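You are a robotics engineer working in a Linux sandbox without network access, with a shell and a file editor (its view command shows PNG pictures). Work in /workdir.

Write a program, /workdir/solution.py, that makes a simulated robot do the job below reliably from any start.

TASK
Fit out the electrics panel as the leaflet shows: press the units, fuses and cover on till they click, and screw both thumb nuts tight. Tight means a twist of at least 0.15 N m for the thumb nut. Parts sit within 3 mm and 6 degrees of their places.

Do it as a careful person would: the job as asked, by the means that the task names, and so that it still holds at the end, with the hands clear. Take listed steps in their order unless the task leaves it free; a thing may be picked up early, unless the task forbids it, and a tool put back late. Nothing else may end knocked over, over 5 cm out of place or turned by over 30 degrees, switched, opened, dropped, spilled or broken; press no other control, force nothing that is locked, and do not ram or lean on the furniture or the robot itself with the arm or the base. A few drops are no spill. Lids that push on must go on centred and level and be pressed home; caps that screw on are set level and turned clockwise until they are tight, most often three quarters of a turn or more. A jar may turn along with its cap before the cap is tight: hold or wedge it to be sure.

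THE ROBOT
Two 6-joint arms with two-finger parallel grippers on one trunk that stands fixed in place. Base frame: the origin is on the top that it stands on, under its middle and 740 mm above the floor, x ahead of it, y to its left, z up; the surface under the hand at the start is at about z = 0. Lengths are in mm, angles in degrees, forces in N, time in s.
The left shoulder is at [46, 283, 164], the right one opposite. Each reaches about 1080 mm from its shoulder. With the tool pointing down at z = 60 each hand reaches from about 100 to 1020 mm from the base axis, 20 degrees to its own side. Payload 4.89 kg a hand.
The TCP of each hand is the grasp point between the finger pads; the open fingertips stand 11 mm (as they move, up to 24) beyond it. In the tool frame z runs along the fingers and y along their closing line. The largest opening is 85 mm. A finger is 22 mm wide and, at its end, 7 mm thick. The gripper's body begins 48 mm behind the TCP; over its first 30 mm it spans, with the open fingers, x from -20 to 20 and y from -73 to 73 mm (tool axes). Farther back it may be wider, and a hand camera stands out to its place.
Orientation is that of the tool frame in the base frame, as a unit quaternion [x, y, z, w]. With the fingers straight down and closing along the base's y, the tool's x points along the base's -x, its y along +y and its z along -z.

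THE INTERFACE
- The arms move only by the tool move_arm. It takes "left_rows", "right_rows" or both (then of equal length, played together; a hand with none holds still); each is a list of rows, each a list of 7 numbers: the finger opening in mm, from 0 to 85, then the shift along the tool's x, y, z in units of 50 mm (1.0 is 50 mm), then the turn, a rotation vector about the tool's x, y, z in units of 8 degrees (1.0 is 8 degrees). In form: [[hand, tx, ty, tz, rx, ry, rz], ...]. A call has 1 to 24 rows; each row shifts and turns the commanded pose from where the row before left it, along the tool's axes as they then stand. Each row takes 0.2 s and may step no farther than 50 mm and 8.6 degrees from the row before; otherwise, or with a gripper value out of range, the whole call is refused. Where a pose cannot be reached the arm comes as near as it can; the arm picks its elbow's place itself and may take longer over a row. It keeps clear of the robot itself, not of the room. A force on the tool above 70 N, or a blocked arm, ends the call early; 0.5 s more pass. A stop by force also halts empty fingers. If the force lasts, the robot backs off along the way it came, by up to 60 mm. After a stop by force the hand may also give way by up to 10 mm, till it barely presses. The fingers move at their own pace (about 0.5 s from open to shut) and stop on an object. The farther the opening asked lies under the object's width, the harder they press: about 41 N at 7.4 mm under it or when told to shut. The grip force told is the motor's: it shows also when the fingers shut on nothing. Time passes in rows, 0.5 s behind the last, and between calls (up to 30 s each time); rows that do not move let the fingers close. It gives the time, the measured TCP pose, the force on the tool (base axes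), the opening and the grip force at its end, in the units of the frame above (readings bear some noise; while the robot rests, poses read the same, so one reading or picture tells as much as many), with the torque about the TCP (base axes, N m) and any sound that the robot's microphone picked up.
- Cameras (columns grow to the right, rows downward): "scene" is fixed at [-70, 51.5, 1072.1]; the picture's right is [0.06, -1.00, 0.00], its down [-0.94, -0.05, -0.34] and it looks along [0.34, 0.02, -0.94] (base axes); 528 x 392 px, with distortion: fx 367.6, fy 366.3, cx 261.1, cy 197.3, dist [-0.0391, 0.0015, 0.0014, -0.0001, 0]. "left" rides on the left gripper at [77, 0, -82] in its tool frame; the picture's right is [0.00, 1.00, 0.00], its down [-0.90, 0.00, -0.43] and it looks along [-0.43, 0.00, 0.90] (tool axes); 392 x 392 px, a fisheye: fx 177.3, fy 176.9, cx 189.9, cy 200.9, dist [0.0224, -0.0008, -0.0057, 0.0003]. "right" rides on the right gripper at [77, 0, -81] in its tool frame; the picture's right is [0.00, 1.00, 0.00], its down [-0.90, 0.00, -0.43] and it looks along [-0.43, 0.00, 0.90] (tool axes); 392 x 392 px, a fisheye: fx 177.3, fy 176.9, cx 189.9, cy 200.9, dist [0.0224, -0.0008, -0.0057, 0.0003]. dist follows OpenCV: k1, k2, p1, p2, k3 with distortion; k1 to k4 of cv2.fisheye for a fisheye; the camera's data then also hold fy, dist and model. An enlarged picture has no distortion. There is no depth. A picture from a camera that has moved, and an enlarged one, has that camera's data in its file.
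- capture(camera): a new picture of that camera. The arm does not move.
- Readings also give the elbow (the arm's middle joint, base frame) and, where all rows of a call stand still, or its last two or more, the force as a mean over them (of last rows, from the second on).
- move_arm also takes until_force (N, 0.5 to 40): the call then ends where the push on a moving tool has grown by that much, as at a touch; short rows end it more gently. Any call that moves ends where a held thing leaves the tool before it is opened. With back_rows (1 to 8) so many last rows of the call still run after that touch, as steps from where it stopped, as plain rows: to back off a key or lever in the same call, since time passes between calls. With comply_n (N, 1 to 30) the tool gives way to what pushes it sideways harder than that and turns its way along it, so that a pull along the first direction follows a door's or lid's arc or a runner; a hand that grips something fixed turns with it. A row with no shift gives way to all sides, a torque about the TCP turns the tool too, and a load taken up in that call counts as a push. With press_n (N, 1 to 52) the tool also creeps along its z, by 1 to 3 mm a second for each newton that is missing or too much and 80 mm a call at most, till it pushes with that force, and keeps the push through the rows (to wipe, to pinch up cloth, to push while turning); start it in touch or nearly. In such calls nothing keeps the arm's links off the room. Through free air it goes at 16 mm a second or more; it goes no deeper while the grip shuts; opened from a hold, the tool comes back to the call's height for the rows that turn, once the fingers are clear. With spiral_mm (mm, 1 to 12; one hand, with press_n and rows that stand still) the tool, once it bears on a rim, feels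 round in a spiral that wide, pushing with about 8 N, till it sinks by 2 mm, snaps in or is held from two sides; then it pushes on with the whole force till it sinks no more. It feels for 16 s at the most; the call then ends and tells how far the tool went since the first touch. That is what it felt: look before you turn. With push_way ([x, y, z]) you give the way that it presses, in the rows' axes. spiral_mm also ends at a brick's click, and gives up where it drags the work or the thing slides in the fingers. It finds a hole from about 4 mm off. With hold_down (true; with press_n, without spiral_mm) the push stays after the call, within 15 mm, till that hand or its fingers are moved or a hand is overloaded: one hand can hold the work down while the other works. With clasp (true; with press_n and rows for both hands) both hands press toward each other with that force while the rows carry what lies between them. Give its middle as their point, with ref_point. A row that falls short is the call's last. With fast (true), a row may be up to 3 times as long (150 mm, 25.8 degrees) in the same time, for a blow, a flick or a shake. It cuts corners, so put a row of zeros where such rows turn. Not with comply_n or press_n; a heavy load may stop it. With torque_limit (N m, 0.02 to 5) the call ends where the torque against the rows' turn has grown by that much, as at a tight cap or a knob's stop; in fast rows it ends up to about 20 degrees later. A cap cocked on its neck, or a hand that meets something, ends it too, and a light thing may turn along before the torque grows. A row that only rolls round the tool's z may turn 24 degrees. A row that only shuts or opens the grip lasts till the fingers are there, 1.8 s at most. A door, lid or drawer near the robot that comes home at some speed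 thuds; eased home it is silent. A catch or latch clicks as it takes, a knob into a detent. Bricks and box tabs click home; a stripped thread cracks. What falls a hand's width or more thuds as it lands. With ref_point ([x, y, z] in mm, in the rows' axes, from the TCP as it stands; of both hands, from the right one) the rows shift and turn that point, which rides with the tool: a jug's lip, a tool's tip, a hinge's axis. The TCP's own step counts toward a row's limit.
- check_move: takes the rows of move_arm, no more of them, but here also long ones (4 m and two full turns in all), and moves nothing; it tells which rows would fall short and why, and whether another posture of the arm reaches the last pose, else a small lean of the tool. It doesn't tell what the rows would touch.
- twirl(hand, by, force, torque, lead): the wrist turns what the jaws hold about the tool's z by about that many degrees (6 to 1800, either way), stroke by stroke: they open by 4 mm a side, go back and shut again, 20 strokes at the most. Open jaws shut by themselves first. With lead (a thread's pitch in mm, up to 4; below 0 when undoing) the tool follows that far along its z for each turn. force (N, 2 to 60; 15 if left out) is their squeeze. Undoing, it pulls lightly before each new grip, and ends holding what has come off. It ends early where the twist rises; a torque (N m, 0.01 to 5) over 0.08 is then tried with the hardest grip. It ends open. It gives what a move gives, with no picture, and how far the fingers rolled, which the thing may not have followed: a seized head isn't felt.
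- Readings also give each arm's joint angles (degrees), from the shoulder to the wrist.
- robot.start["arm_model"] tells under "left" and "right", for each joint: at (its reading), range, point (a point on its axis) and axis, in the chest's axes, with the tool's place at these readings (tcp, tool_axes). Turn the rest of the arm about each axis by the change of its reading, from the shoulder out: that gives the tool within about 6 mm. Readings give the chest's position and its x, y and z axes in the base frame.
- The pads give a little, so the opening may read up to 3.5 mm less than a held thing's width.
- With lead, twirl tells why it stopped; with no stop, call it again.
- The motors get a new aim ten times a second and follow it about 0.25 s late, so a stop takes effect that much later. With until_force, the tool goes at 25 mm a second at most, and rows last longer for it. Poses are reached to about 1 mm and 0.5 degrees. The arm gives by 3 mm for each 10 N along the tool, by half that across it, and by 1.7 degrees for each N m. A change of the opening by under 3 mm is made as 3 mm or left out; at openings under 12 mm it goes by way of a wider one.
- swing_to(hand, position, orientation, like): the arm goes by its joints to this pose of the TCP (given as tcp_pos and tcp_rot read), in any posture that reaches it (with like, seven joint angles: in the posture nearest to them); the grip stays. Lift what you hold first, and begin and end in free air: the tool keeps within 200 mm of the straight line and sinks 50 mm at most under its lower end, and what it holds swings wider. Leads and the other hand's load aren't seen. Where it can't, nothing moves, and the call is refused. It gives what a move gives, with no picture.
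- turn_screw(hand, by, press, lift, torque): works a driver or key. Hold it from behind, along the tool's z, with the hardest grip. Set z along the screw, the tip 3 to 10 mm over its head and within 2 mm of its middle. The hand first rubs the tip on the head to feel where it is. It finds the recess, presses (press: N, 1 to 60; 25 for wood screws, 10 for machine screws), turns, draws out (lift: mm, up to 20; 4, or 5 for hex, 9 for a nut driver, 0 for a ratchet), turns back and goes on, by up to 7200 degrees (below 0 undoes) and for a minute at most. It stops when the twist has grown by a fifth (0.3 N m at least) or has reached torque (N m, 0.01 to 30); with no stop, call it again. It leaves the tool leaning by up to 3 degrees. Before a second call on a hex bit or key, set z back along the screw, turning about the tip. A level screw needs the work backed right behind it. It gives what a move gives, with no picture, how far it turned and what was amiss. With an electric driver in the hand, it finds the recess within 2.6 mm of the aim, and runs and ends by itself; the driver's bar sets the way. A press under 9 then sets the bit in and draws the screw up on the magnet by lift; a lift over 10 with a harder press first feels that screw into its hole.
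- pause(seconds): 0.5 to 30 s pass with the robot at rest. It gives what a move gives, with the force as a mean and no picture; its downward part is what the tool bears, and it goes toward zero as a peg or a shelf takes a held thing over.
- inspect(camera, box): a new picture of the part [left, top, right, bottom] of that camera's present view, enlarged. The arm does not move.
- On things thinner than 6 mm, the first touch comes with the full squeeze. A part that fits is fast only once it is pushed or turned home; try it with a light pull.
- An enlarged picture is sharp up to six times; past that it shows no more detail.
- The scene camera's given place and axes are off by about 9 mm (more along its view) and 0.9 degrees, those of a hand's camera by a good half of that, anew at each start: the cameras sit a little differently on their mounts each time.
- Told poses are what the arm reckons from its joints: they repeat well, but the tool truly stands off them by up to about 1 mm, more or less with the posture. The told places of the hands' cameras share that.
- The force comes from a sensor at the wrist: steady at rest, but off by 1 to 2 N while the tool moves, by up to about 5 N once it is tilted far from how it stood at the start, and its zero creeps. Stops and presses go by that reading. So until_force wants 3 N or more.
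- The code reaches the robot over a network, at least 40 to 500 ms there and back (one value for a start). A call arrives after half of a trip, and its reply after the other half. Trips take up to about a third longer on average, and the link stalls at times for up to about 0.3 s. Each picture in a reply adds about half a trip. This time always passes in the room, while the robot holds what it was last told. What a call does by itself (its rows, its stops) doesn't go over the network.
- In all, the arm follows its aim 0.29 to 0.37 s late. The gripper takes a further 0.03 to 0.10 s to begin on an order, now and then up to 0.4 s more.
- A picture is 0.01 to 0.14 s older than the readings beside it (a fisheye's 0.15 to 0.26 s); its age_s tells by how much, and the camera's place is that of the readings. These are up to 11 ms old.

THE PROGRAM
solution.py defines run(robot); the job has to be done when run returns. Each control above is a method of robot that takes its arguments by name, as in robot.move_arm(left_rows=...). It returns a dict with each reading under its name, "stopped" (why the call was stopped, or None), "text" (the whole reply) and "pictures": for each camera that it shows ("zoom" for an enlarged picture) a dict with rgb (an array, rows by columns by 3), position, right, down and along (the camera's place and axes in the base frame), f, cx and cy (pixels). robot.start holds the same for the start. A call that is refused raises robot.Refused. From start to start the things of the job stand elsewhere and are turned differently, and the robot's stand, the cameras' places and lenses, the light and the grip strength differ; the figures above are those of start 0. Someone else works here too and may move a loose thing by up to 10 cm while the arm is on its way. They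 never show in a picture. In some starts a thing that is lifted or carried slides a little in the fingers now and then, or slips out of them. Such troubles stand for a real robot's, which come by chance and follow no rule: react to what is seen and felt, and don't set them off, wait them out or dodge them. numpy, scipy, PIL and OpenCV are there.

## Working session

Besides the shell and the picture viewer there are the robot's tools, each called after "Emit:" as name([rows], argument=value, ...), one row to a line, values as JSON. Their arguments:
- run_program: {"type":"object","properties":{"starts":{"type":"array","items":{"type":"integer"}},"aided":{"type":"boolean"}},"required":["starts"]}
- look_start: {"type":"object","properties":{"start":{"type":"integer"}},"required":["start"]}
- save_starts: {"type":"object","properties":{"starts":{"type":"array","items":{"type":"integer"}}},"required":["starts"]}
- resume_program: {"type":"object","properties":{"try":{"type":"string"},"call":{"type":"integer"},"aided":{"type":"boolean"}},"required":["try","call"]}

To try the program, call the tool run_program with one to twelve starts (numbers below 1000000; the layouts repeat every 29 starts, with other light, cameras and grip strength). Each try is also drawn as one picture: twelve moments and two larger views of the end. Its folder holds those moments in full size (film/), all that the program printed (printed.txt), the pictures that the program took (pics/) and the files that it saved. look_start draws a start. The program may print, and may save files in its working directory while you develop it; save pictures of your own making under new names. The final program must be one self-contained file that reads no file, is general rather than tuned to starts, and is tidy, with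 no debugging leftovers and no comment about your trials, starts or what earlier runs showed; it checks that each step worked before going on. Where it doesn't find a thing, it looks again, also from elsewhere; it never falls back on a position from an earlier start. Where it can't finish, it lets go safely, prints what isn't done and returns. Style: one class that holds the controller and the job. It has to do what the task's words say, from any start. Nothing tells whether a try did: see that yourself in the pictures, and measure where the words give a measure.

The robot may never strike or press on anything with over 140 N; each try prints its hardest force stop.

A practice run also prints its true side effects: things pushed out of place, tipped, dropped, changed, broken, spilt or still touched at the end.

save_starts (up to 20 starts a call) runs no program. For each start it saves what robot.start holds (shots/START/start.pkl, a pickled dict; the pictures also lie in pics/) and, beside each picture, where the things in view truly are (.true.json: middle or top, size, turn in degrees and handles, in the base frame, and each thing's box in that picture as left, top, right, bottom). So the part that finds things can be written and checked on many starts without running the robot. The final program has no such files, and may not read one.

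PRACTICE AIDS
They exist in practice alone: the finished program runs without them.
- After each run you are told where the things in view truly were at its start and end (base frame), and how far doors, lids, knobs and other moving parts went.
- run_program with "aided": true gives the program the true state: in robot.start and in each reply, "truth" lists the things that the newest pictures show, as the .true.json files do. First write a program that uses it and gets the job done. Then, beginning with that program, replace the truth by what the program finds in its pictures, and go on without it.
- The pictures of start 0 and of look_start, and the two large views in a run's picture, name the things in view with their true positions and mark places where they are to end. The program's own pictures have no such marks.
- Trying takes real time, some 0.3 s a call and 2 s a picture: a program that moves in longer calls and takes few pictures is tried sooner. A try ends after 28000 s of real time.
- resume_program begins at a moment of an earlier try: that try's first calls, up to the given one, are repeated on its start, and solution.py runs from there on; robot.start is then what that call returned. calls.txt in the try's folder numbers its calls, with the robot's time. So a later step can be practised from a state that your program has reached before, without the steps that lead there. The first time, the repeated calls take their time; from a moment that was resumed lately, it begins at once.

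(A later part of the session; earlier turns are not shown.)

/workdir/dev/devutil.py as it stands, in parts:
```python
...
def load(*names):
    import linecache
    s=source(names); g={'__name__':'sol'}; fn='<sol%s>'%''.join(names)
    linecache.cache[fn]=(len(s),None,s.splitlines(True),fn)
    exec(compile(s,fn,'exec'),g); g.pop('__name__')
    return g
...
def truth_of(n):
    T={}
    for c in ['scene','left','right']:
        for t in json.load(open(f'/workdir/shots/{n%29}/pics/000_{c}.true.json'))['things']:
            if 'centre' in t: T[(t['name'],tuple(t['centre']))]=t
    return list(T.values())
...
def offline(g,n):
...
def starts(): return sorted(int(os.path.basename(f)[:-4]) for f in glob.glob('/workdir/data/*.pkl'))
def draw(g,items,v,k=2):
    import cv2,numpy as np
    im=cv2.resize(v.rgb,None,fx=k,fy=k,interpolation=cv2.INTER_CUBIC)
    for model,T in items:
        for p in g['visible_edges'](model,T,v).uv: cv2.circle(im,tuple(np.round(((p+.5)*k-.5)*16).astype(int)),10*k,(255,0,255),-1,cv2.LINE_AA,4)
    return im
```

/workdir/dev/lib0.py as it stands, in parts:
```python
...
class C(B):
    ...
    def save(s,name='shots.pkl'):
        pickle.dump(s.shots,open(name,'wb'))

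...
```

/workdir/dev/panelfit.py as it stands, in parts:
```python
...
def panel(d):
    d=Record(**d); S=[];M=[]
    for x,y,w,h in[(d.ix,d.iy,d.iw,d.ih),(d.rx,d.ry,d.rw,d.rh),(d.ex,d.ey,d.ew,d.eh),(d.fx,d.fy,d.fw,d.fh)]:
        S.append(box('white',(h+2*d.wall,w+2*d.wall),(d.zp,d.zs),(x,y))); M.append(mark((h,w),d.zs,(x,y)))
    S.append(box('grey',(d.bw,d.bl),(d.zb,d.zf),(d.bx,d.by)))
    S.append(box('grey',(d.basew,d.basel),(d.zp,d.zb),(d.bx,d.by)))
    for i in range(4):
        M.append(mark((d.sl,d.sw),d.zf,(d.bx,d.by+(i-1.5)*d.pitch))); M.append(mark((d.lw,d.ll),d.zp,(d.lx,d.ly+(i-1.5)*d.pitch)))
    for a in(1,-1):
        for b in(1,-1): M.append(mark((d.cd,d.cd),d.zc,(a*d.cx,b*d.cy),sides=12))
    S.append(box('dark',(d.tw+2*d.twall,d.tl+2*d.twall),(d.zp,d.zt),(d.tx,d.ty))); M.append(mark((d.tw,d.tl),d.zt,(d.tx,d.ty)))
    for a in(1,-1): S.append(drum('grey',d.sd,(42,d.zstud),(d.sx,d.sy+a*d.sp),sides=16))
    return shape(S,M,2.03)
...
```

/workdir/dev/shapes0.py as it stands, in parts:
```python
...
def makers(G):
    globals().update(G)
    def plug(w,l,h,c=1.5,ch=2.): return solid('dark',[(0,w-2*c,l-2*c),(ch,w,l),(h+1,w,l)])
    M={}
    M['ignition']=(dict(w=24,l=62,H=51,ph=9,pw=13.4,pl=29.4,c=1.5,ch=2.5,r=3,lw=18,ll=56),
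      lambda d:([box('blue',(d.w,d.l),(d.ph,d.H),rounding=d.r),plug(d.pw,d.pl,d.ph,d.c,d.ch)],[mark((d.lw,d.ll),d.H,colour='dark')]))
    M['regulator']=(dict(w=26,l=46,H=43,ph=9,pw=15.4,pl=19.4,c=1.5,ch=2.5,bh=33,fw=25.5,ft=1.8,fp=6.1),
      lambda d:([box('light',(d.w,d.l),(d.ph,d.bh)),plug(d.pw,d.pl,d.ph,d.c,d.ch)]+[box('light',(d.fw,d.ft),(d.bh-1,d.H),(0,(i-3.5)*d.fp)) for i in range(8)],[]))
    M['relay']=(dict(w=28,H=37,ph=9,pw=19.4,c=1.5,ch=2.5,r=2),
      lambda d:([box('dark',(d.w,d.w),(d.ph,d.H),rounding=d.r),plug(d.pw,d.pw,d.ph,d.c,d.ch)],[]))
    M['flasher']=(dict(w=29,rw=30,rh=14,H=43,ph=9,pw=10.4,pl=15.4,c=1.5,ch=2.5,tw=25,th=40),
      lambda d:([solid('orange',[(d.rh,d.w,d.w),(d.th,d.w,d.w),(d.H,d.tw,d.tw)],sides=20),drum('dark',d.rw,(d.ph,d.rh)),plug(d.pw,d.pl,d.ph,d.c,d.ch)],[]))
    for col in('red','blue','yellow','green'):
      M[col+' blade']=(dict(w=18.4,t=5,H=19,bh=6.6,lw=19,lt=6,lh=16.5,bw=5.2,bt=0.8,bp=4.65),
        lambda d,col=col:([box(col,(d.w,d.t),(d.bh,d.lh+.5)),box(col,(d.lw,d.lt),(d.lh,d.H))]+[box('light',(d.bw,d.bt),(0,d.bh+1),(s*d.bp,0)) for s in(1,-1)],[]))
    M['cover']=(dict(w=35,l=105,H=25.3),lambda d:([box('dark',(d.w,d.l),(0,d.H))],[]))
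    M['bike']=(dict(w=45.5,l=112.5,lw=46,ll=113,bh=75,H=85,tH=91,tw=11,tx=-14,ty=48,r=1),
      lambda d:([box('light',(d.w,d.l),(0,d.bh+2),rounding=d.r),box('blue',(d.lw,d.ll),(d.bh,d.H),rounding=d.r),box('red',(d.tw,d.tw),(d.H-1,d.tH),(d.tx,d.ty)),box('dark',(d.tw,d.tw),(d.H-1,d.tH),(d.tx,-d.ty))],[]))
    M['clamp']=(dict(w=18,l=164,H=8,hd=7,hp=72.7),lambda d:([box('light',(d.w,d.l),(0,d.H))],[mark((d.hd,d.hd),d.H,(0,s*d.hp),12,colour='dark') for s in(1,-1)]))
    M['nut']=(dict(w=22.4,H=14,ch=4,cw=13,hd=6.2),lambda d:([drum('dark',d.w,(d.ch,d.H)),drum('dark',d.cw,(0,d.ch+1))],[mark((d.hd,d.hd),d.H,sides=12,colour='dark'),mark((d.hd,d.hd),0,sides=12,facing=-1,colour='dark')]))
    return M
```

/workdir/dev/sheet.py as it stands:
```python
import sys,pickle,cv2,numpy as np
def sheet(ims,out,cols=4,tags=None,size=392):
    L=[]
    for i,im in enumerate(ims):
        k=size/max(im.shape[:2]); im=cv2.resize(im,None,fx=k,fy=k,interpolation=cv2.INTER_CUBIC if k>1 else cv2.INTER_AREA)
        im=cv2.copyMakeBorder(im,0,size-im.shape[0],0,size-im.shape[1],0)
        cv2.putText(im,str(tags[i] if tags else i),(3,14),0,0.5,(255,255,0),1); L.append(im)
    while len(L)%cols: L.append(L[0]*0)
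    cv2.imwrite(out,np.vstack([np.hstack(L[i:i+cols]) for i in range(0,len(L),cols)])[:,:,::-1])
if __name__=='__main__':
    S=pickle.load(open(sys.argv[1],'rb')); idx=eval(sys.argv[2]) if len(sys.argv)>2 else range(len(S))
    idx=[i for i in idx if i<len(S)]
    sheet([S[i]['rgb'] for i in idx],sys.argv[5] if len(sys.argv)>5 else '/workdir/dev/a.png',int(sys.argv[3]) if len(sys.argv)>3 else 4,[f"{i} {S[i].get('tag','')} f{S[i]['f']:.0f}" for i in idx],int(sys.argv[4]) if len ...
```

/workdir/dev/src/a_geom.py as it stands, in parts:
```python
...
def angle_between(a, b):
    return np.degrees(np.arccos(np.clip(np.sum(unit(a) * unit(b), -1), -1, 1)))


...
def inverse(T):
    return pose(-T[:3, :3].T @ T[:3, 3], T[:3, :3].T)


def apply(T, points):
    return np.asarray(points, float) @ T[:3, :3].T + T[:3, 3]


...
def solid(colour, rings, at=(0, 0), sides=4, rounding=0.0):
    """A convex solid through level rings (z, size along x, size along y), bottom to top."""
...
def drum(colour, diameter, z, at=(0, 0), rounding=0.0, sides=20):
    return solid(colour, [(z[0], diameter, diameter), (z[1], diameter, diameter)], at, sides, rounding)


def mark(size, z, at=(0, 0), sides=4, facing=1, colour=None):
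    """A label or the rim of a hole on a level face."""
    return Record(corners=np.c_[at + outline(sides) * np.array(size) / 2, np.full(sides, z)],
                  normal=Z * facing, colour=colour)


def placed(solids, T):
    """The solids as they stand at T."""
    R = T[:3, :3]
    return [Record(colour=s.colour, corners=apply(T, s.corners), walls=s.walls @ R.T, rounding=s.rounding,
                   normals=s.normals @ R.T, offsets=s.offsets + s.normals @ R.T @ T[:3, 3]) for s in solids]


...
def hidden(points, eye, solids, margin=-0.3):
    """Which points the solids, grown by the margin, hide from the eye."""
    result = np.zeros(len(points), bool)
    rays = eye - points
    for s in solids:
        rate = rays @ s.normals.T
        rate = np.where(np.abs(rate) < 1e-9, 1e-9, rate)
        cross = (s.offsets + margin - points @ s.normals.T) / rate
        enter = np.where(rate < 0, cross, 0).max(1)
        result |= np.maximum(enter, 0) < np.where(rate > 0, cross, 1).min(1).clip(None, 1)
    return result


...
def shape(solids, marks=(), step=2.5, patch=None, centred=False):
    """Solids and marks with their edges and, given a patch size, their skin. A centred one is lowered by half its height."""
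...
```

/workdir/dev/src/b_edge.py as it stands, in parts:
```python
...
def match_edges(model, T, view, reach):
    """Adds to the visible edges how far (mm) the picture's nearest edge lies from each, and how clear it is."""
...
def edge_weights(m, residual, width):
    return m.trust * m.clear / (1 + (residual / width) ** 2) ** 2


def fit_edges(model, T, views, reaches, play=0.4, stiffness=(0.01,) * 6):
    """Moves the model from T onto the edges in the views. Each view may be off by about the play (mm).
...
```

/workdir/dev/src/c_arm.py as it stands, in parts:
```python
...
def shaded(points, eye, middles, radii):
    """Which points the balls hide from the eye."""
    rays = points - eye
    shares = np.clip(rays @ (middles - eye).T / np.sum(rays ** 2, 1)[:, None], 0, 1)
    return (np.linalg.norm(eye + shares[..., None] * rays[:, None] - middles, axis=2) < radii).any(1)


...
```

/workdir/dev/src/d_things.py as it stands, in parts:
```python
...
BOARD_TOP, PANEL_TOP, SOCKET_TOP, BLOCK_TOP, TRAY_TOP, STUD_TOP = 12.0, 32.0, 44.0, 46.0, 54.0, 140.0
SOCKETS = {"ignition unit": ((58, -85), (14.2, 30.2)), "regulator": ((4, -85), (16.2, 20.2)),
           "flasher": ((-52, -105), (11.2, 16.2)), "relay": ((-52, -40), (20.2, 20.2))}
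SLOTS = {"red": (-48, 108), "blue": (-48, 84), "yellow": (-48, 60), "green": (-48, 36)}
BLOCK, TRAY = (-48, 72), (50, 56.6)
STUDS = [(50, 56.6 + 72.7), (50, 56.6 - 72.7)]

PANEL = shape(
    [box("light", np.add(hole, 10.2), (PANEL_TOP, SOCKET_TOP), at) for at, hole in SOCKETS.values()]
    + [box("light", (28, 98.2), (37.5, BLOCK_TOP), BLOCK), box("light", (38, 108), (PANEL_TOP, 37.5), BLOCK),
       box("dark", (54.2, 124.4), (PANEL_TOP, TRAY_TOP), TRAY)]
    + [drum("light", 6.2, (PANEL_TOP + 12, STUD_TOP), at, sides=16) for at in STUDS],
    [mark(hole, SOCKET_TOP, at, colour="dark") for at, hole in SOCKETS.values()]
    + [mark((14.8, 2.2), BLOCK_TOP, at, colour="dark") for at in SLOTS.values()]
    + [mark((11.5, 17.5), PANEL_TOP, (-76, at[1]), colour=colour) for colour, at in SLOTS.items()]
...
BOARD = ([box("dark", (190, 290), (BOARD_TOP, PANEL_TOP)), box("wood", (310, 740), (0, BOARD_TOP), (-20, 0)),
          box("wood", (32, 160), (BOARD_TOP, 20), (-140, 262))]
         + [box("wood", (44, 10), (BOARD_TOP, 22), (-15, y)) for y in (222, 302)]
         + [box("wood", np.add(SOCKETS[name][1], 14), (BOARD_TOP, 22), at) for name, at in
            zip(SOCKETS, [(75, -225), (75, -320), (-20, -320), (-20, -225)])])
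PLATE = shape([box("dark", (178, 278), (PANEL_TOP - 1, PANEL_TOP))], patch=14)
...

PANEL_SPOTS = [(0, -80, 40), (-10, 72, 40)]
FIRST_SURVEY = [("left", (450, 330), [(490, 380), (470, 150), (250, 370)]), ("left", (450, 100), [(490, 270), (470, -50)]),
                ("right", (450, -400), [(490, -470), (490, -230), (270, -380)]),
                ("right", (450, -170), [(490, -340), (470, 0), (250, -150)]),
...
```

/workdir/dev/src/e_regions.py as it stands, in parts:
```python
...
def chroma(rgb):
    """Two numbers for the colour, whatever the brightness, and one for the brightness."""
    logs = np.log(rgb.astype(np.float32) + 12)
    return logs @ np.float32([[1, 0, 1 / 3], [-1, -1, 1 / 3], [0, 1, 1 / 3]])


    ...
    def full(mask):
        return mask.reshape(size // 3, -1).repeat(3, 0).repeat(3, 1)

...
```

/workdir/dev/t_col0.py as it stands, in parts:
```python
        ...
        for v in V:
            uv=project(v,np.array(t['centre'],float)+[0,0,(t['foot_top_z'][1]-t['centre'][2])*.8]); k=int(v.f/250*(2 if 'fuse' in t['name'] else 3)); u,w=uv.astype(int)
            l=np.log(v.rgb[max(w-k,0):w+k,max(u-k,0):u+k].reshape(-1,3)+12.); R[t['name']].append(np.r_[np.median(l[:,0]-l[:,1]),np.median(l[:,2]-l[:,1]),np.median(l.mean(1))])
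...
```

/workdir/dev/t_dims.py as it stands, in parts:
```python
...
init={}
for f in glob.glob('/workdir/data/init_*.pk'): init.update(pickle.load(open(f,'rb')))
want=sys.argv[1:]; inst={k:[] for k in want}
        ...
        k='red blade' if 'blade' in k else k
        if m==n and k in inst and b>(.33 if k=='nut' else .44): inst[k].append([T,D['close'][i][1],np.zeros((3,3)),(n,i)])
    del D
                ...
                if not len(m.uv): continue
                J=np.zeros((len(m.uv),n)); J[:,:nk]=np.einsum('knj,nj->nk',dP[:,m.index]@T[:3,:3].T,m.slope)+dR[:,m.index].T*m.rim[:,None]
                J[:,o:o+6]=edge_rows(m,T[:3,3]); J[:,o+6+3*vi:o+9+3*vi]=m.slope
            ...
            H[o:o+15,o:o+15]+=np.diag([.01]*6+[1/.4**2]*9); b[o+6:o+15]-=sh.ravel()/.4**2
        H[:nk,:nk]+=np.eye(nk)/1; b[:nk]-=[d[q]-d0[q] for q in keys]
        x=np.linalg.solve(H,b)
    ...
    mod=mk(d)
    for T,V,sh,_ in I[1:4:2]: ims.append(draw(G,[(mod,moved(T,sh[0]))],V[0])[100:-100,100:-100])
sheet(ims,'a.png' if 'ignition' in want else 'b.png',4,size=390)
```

View /workdir/dev/a.png

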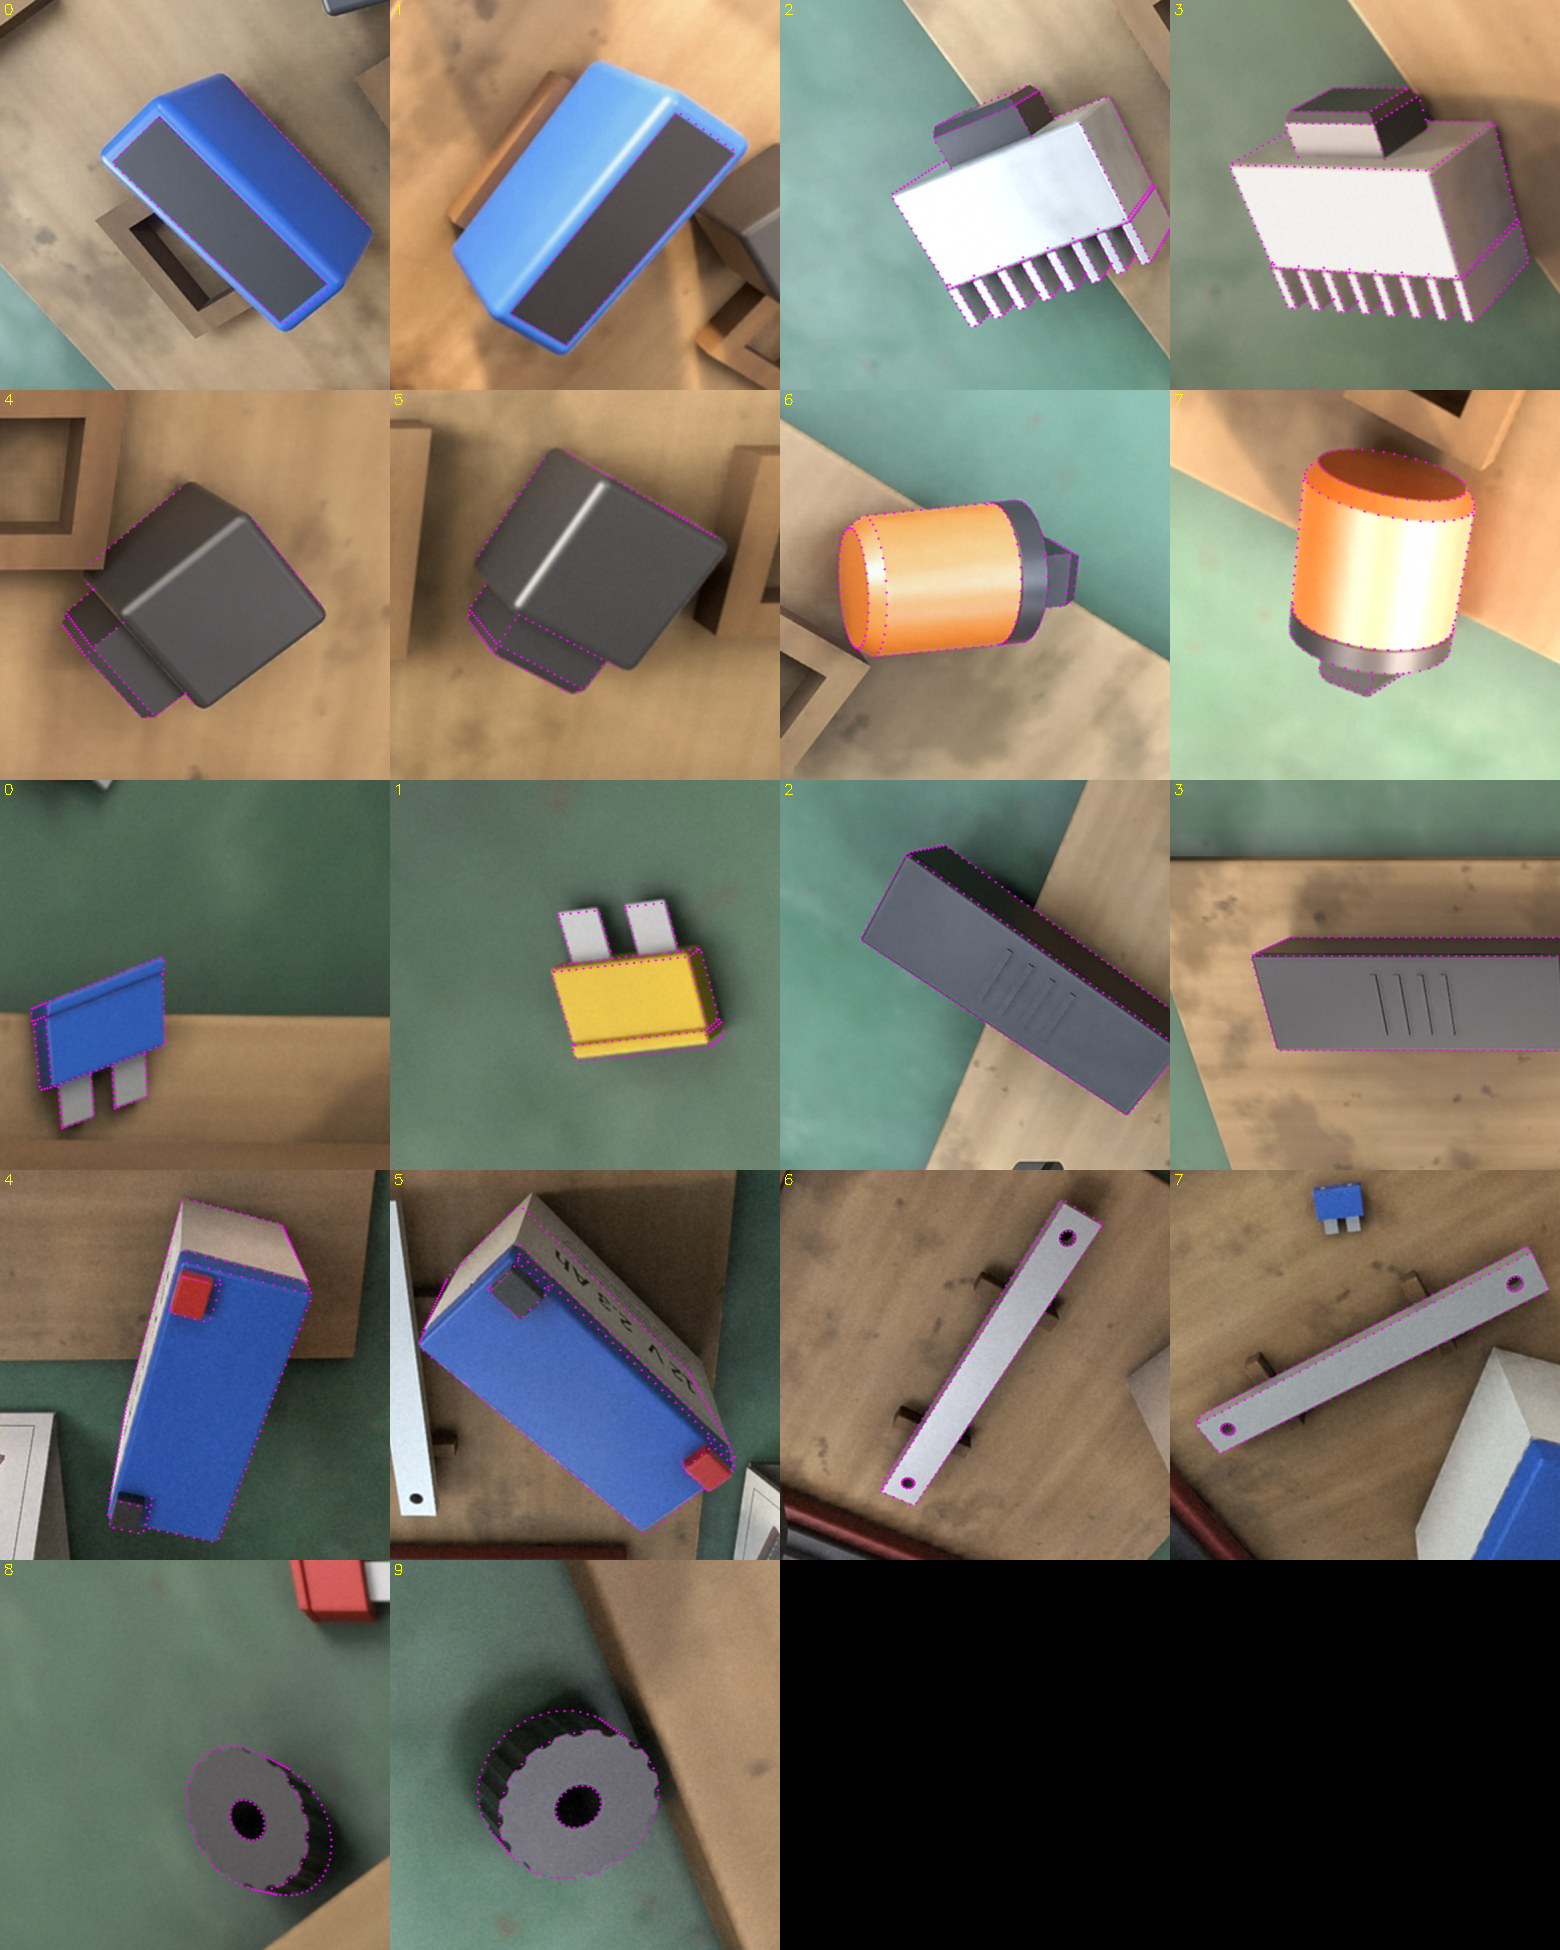

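```bash
cd /workdir/dev; python - <<'E'
import re
s=open('src/a_geom.py').read()
s=s.replace("cross = (s.offsets + margin - points @ s.normals.T) / rate","cross = (s.offsets + margin - 0.35 * s.rounding - points @ s.normals.T) / rate")
open('src/a_geom.py','w').write(s)
s=open('shapes0.py').read()
s=s.replace("dict(w=45.5,l=112.5,lw=46,ll=113,bh=75,H=85,tH=91,tw=11,tx=-14,ty=48,r=1)","dict(w=46,l=113,lw=46,ll=113,bh=73,H=85,tH=91,tw=10,tl=12,tx=-16,ty=48,r=1.5)").replace("(d.tw,d.tw)","(d.tw,d.tl)")
open('shapes0.py','w').write(s)
E
cat > t_stud.py <<'E'
from devutil import *
from sheet import sheet
G=load(); globals().update(G)
ims=[]
D,j=offline(G,4)
for h in HANDS:
  for p in D['cal'][h]:
    v=p[1]; T,b=fit_edges(PANEL,j.panel[h],p,(2,1.5,1,1,.8),play=.05); ims.append(draw(G,[(PANEL,T)],v))
sheet(ims[:3],'b.png',3,size=530)
E
python t_stud.py; python t_dims.py bike ignition relay; python -c "
import cv2,numpy as np
a=cv2.imread('a.png')[:390]; b=cv2.imread('b.png')[:,:1560]
cv2.imwrite('a.png',np.vstack([a,b]))"
```

```text
bike 12 0.136 {'w': 46.54, 'l': 113.47, 'lw': 45.72, 'll': 112.64, 'bh': 69.63, 'H': 82.13, 'tH': 88.42, 'tw': 10.45, 'tl': 13.38, 'tx': -16.47, 'ty': 46.95, 'r': 0.59}
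ignition 13 0.11 {'w': 24.49, 'l': 62.17, 'H': 51.15, 'ph': 8.8, 'pw': 14.02, 'pl': 30.05, 'c': 1.11, 'ch': 2.01, 'r': 3.66, 'lw': 16.97, 'll': 54.03}
relay 7 0.088 {'w': 27.84, 'H': 36.95, 'ph': 9.03, 'pw': 20.02, 'c': 1.1, 'ch': 2.02, 'r': 2.06}
```

View /workdir/dev/a.png

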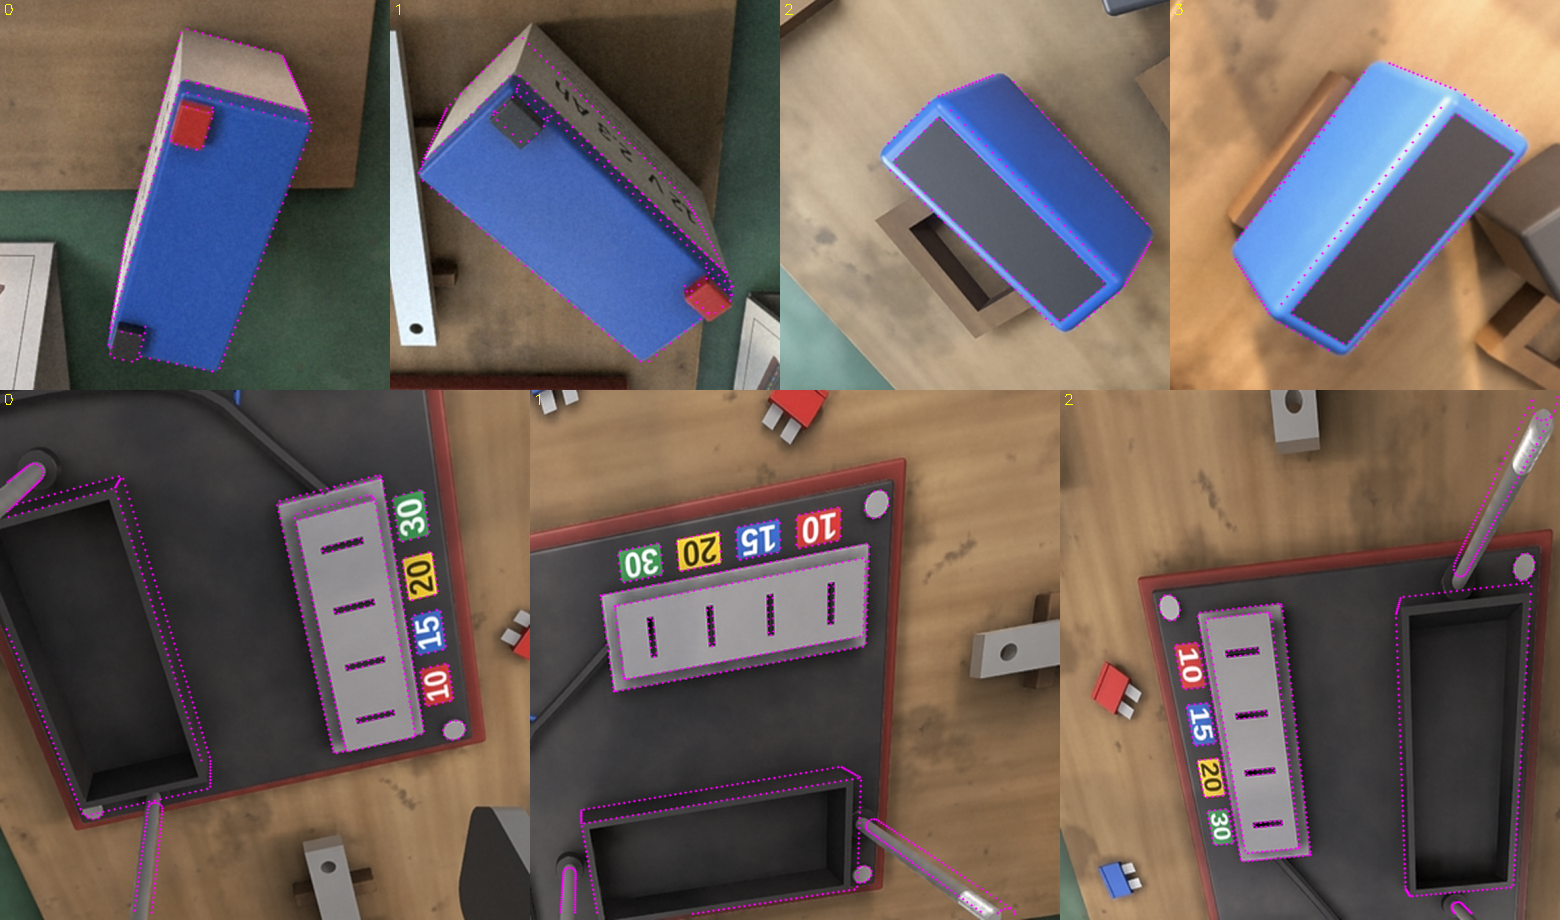

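```bash
cd /workdir/dev; python - <<'E'
from devutil import *
import collections
S=collections.defaultdict(set)
for n in range(29):
    for t in truth_of(n):
        if 'size' in t: S[t['name']].add(tuple(t['size']))
for k,v in S.items(): print(k,sorted(v)[:8])
E
cat > t_tray.py <<'E'
from devutil import *
from sheet import sheet
G=load(); globals().update(G); np.set_printoptions(suppress=True,precision=2,linewidth=200)
def f(d):
    d=Record(**d)
    return shape([box('dark',(d.tw+2*d.wall,d.tl+2*d.wall),(32,d.zt),(d.tx,d.ty))]+[drum('light',d.sd,(44,d.zs),(d.sx,d.sy+s*d.sp),sides=16) for s in(1,-1)],[mark((d.tw,d.tl),d.zt,(d.tx,d.ty))],2.03)
ims=[]
for n in map(int,sys.argv[1:]):
    D,j=offline(G,n); I=[]
    for h in HANDS:
        for p in D['cal'][h]:
            T,b=fit_edges(PANEL,j.panel[h],p,(2,1.5,1,1,.8),play=.05); I.append((T,p[1]))
    d=dict(tw=47.4,tl=115,wall=3,zt=54,tx=50,ty=56,sd=6,zs=140,sx=50,sy=56,sp=71.5); d0=dict(d); keys=list(d)
    for reach in (3,3,2.5,2,2,1.5,1.5,1,1,1):
        mod=f(d); dP=np.array([(lambda e:(e-mod.edges.points)/1e-4 if e.shape==mod.edges.points.shape else 0*mod.edges.points)(f({**d,k:d[k]+1e-4}).edges.points) for k in keys])
        H=np.eye(len(keys))*.2; b=-.2*np.array([d[k]-d0[k] for k in keys])
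        for T,v in I:
            m=match_edges(mod,T,v,reach); J=np.einsum('knj,nj->nk',dP[:,m.index]@T[:3,:3].T,m.slope); w=edge_weights(m,m.offset,reach/2.5)/(reach*.6)**2
            H+=J.T@(J*w[:,None]); b+=J.T@(w*m.offset)
        for k,x in zip(keys,np.linalg.solve(H,b)): d[k]+=x
    print(n,{k:round(float(v),1) for k,v in d.items()})
    ims.append(draw(G,[(f(d),I[2][0])],I[2][1]))
sheet(ims[:3],'a.png',3,size=530)
E
python t_tray.py 0 4 1 2 3 5 6 7 9 10 12 14 16 21
```

```text
bike battery [(113.0, 46.0, 91.0)]
battery clamp bar [(164.0, 18.0, 8.0)]
thumb nut [(23.0, 23.0, 14.0)]
red blade fuse [(6.0, 19.0, 19.0)]
blue blade fuse [(6.0, 19.0, 19.0)]
yellow blade fuse [(6.0, 19.0, 19.0)]
green blade fuse [(6.0, 19.0, 19.0)]
fuse cover [(105.0, 35.0, 26.0)]
ignition unit [(62.0, 24.0, 51.0)]
finned regulator [(46.0, 26.0, 43.0)]
starter relay [(28.0, 28.0, 37.0)]
flasher can [(30.0, 30.0, 43.0)]
electrics leaflet [(420.0, 193.0, 265.0)]
electrics panel [(290.0, 190.0, 128.0)]
electrics board [(740.0, 310.0, 22.0)]
orange washing basket [(230.0, 300.0, 85.0)]
0 {'tw': 47.6, 'tl': 114.5, 'wall': 3.3, 'zt': 53.8, 'tx': 50.0, 'ty': 55.1, 'sd': 6.3, 'zs': 138.9, 'sx': 49.9, 'sy': 54.7, 'sp': 70.8}
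4 {'tw': 47.8, 'tl': 114.8, 'wall': 3.2, 'zt': 53.7, 'tx': 50.1, 'ty': 55.1, 'sd': 6.1, 'zs': 138.9, 'sx': 49.8, 'sy': 54.8, 'sp': 70.9}
1 {'tw': 47.8, 'tl': 114.7, 'wall': 3.2, 'zt': 53.8, 'tx': 50.0, 'ty': 55.0, 'sd': 6.2, 'zs': 139.3, 'sx': 49.7, 'sy': 54.7, 'sp': 70.8}
2 {'tw': 47.7, 'tl': 114.6, 'wall': 3.3, 'zt': 53.7, 'tx': 50.0, 'ty': 55.1, 'sd': 6.3, 'zs': 139.0, 'sx': 49.9, 'sy': 54.7, 'sp': 70.8}
3 {'tw': 47.7, 'tl': 114.8, 'wall': 3.3, 'zt': 53.5, 'tx': 50.1, 'ty': 55.1, 'sd': 6.3, 'zs': 140.2, 'sx': 50.0, 'sy': 55.0, 'sp': 71.1}
5 {'tw': 47.7, 'tl': 114.6, 'wall': 3.3, 'zt': 53.7, 'tx': 50.0, 'ty': 55.1, 'sd': 6.3, 'zs': 140.4, 'sx': 49.8, 'sy': 54.7, 'sp': 70.9}
6 {'tw': 47.7, 'tl': 114.6, 'wall': 3.3, 'zt': 53.7, 'tx': 50.0, 'ty': 55.1, 'sd': 6.3, 'zs': 139.8, 'sx': 49.8, 'sy': 54.7, 'sp': 70.8}
7 {'tw': 47.8, 'tl': 114.7, 'wall': 3.2, 'zt': 53.7, 'tx': 50.1, 'ty': 55.1, 'sd': 6.2, 'zs': 140.2, 'sx': 49.9, 'sy': 54.9, 'sp': 71.0}
9 {'tw': 47.6, 'tl': 114.5, 'wall': 3.4, 'zt': 53.6, 'tx': 50.1, 'ty': 55.2, 'sd': 6.4, 'zs': 138.7, 'sx': 49.9, 'sy': 54.8, 'sp': 70.9}
10 {'tw': 47.8, 'tl': 114.8, 'wall': 3.2, 'zt': 53.7, 'tx': 50.0, 'ty': 55.1, 'sd': 6.2, 'zs': 139.9, 'sx': 49.7, 'sy': 54.6, 'sp': 70.7}
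12 {'tw': 47.7, 'tl': 114.6, 'wall': 3.3, 'zt': 53.9, 'tx': 50.0, 'ty': 55.1, 'sd': 6.3, 'zs': 138.9, 'sx': 49.9, 'sy': 54.7, 'sp': 70.8}
14 {'tw': 47.7, 'tl': 114.6, 'wall': 3.3, 'zt': 53.6, 'tx': 50.1, 'ty': 55.1, 'sd': 6.3, 'zs': 139.2, 'sx': 49.8, 'sy': 54.7, 'sp': 70.9}
16 {'tw': 47.8, 'tl': 114.8, 'wall': 3.2, 'zt': 53.8, 'tx': 50.0, 'ty': 55.1, 'sd': 6.3, 'zs': 139.0, 'sx': 49.8, 'sy': 54.8, 'sp': 70.9}
21 {'tw': 47.7, 'tl': 114.8, 'wall': 3.3, 'zt': 53.4, 'tx': 50.2, 'ty': 55.2, 'sd': 6.3, 'zs': 140.6, 'sx': 50.0, 'sy': 55.1, 'sp': 71.2}
```

View /workdir/dev/a.png

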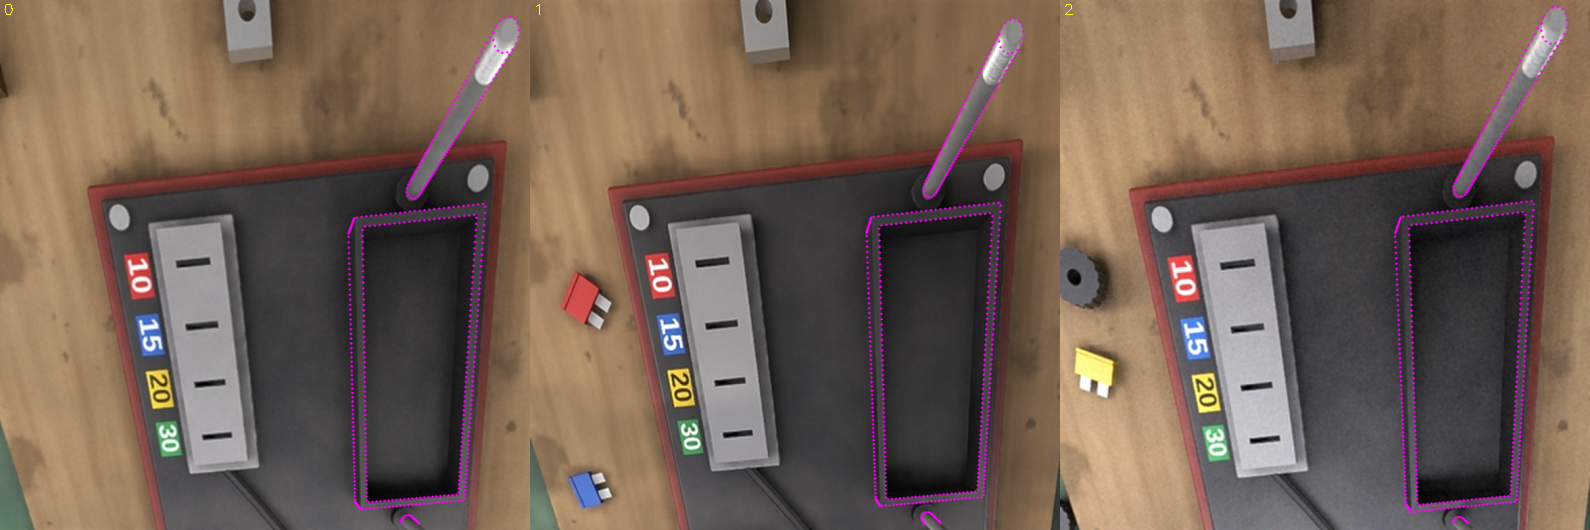

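```bash
cd /workdir/dev; python - <<'E'
s=open('src/d_things.py').read()
s=s.replace("BLOCK, TRAY = (-48, 72), (50, 56.6)","BLOCK, TRAY = (-48, 72), (50, 55)").replace("STUDS = [(50, 56.6 + 72.7), (50, 56.6 - 72.7)]","STUDS = [(50, 126), (50, -16)]").replace("(54.2, 124.4)","(54.2, 121.2)")
s=s.replace("    + [mark((14.8, 2.2)","    + [mark((47.8, 114.8), TRAY_TOP, TRAY, colour=\"dark\")]\n    + [mark((14.8, 2.2)")
open('src/d_things.py','w').write(s)
s=open('t_dims.py').read()
s=s.replace("inst[k].append(","abs(angle_between(T[:3,2],Z)-D['close'][i][0]['tilt'])<3 and inst[k].append(")
s=s.replace("H[:nk,:nk]+=np.eye(nk)/1;","H[:nk,:nk]+=np.diag([1e4 if q=='tH' else 1 for q in keys]);").replace("I[1:4:2]","I[1::3]")
open('t_dims.py','w').write(s)
E
python t_dims.py bike
```

```text
bike 11 0.188 {'w': 46.49, 'l': 114.48, 'lw': 45.94, 'll': 112.89, 'bh': 70.75, 'H': 84.87, 'tH': 90.98, 'tw': 10.2, 'tl': 13.12, 'tx': -16.5, 'ty': 46.94, 'r': 1.87}
```

View /workdir/dev/b.png

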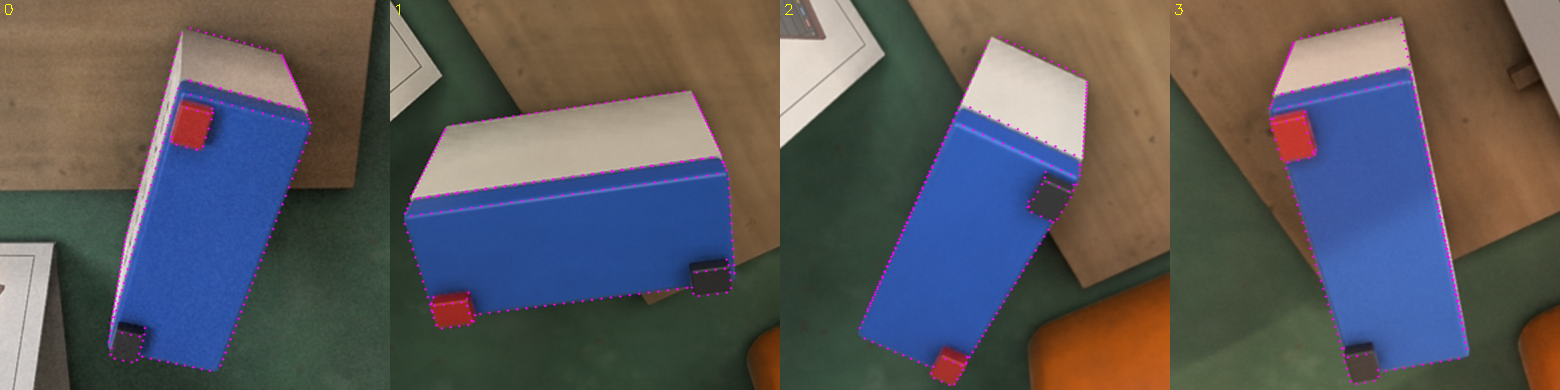

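```bash
cd /workdir/dev; python - <<'E'
s=open('src/d_things.py').read()
add='''

def plug(name):
    size = np.subtract(SOCKETS[name][1], 0.2)
    return solid("dark", [(0, *(size - 2)), (2, *size), (PLUG_LENGTH + 0.5, *size)])


def fuse(colour):
    return ([box(colour, (19, 4.7), (BLADE_LENGTH, 17.5)), box(colour, (18.8, 6), (17, 19.3))]
            + [box("light", (5.4, 0.6), (0, BLADE_LENGTH + 0.5), (x, 0)) for x in (4.6, -4.6)])


SHAPES = {
    "ignition unit": shape([box("blue", (24.2, 62.1), (9, 51), rounding=3.2), plug("ignition unit")],
                           [mark((17, 55), 51, colour="dark")], 2.5, 5, True),
    "regulator": shape([box("light", (26, 46), (9, 33)), plug("regulator")]
                       + [box("light", (26, 2.2), (32.5, 43), (0, 6.25 * (i - 3.5))) for i in range(8)], (), 2.5, 5.3, True),
    "flasher": shape([solid("orange", [(14, 30, 30), (40, 30, 30), (43, 25.8, 25.8)], sides=20),
                      drum("dark", 29.9, (9, 14)), plug("flasher")], (), 2.3, 5, True),
    "relay": shape([box("dark", (28, 28), (9, 37), rounding=2), plug("relay")], (), 2, 3.5, True),
    **{colour + " fuse": shape(fuse(colour), (), 1.2, 2.2, True) for colour in SLOTS},
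    "cover": shape([box("dark", (35, 105), (0, 25.7))], [mark((28.6, 98.6), 0, facing=-1, colour="dark")], 3.5, 6, True),
    "battery": shape([box("light", (46, 113), (0, 72.9)), box("blue", (46, 113), (72, 85), rounding=1),
                      box("red", (10, 13), (84, 91), (-16.5, 47)), box("dark", (10, 13), (84, 91), (-16.5, -47))],
                     (), 4, 9, True),
    "clamp bar": shape([box("light", (18.2, 164), (0, 8))],
                       [mark((6.5, 6.5), 8, (0, y), 12, colour="dark") for y in (71, -71)], 4, 5, True),
    "thumb nut": shape([drum("dark", 23, (4, 14), sides=16), drum("dark", 13.5, (0, 4.5), sides=16)],
                       [mark((6.6, 6.6), z, sides=12, facing=way, colour="dark") for z, way in ((14, 1), (0, -1))], 1.7, 3.5, True),
}
'''
s=s.replace('''STUDS = [(50, 126), (50, -16)]\n''','''STUDS = [(50, 126), (50, -16)]\nPLUG_LENGTH, BLADE_LENGTH = 9.0, 7.0\n''')
s=s.replace("\n\nPANEL_SPOTS =",add+"\nPANEL_SPOTS =")
open('src/d_things.py','w').write(s)
s=open('devutil.py').read()
s+='''
def kind(t):
    n=t['name']
    for a,b in(('ignition','ignition unit'),('regulator','regulator'),('flasher','flasher'),('relay','relay'),('cover','cover'),('bike','battery'),('clamp','clamp bar'),('nut','thumb nut')):
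        if a in n: return b
    if 'blade' in n: return n.split()[0]+' fuse'
'''
open('devutil.py','w').write(s)
E
cat > t_label.py <<'E'
# labelled pixels from fitted poses
from devutil import *
G=load(); globals().update(G)
init={}
for f in glob.glob('/workdir/data/init_*.pk'): init.update(pickle.load(open(f,'rb')))
def cast_rays(v,uv,solids):
    eye=v.camera[:3,3]; rays=np.c_[(uv-v.centre)/v.f,np.ones(len(uv))]@v.camera[:3,:3].T; best=np.full(len(uv),np.inf); who=np.full(len(uv),-1)
    for i,s in enumerate(solids):
        rate=rays@s.normals.T; rate=np.where(np.abs(rate)<1e-9,1e-9,rate); c=(s.offsets-eye@s.normals.T)/rate
        a=np.where(rate<0,c,0).max(1); b=np.where(rate>0,c,1e9).min(1); hit=(a<b)&(a<best); best[hit]=a[hit]; who[hit]=i
    return who,eye+rays*np.minimum(best,1e4)[:,None]
rows=[]
for n in starts():
    D,j=offline(G,n); items=[]; bad=[]
    for i,(t,V) in enumerate(D['close']):
        k=kind(t)
        if (n,i) in init and init[n,i][2]>(.33 if 'nut' in k else .44) and abs(angle_between(init[n,i][1][:3,2],Z)-t['tilt'])<7: items.append((k,init[n,i][1],V))
    good=[T[:3,3] for k,T,V in items]
    for t in D['truth']:
        if kind(t) and min(np.linalg.norm(np.array(good)-t['centre'],axis=1))>6:
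            r=np.linalg.norm(t['size'])+10; bad.append(box('x',(r,r),(0,t['foot_top_z'][1]+5),t['centre'][:2]))
        if 'leaflet' in t['name']: bad.append(box('x',(230,460),(0,270),t['centre'][:2]))
        if 'basket' in t['name']: bad.append(box('x',(350,290),(0,150),t['centre'][:2]))
    for v in D['all']:
        P=j.panel[v.hand]; S=[]; own=[]
        for k,T,V in items:
            ss=placed(SHAPES[k].solids,T); S+=ss; own+=[(k,T)]*len(ss)
        np_=len(S); pan=placed(PANEL.solids+PLATE.solids,P); S+=pan; n2=len(S)
        b=placed(BOARD,P); b[0].colour='x'; S+=b+bad+[box('mat',(760,1230),(-5,0),(380,P[1,3]+85))]
        for s in v.screens+STAND: S.append(Record(**{**vars(s),'colour':'x'}))
        g=np.stack(np.meshgrid(*[np.arange(3,390,5)]*2),-1); who,pt=cast_rays(v,g.reshape(-1,2).astype(float),S)
        col=np.array([COLOURS.index(s.colour) if s.colour in COLOURS else -1 for s in S]+[-1])[who]
        for i in range(np_):
            if own[i][0]=='ignition unit': col[(who==i)&(apply(inverse(own[i][1]),pt)[:,2]>24.5)]=-1
        q=apply(inverse(P),pt); col[(who==n2-1)&(q[:,0]<-66)]=-1
        col[shaded(pt,v.camera[:3,3],v.arms[0],v.arms[1]+10)]=-1
        L=col.reshape(g.shape[:2]).astype(np.float32); k3=np.ones((3,3),np.uint8); ok=(cv2.erode(L,k3)==cv2.dilate(L,k3))&(L>=0)
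        im=cv2.GaussianBlur(v.rgb,(0,0),0.8)[g[...,1],g[...,0]]; src=np.where(who<np_,0,np.where(who<n2,1,2)).reshape(ok.shape)
        ok&=j.random.random(ok.shape)<np.choose(src,[1,.15,.05])
        rows.append(np.c_[im[ok],np.tile(j.cast[v.hand],(ok.sum(),1)),L[ok],src[ok],np.full(ok.sum(),n)])
R=np.vstack(rows).astype(np.float32); np.save('/workdir/data/pix.npy',R); print(np.bincount(R[:,5].astype(int)))
c=chroma(R[:,:3]); c[:,:2]-=R[:,3:5]
pal=[(60,60,60),(255,255,255),(60,60,255),(255,0,0),(255,140,0),(255,255,0),(0,255,0),(0,140,140),(180,120,160)]
ims=[]
for lo,hi in((0,3.9),(3.9,4.3),(4.3,4.7),(4.7,5.1),(5.1,5.35),(5.35,6)):
    im=np.full((400,400,3),120,np.uint8); idx=np.random.permutation(np.concatenate([np.random.permutation(np.flatnonzero((c[:,2]>lo)&(c[:,2]<=hi)&(R[:,5]==k)))[:2500] for k in range(9)]))
    uv=(c[idx,:2]*[130,-130]+[170,150]).astype(int).clip(0,399); im[uv[:,1],uv[:,0]]=np.array(pal)[R[idx,5].astype(int)]; ims.append(im)
from sheet import sheet
sheet(ims,'a.png',3,size=480)
E
time python t_label.py
```

```text
[149553  71610  61759  11622  15189  11155  11653  56248  82134]<sol>:461: RuntimeWarning: invalid value encountered in divide
  shares = np.clip(rays @ (middles - eye).T / np.sum(rays ** 2, 1)[:, None], 0, 1)

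real	1m46.335s
user	1m44.835s
sys	0m2.152s
```

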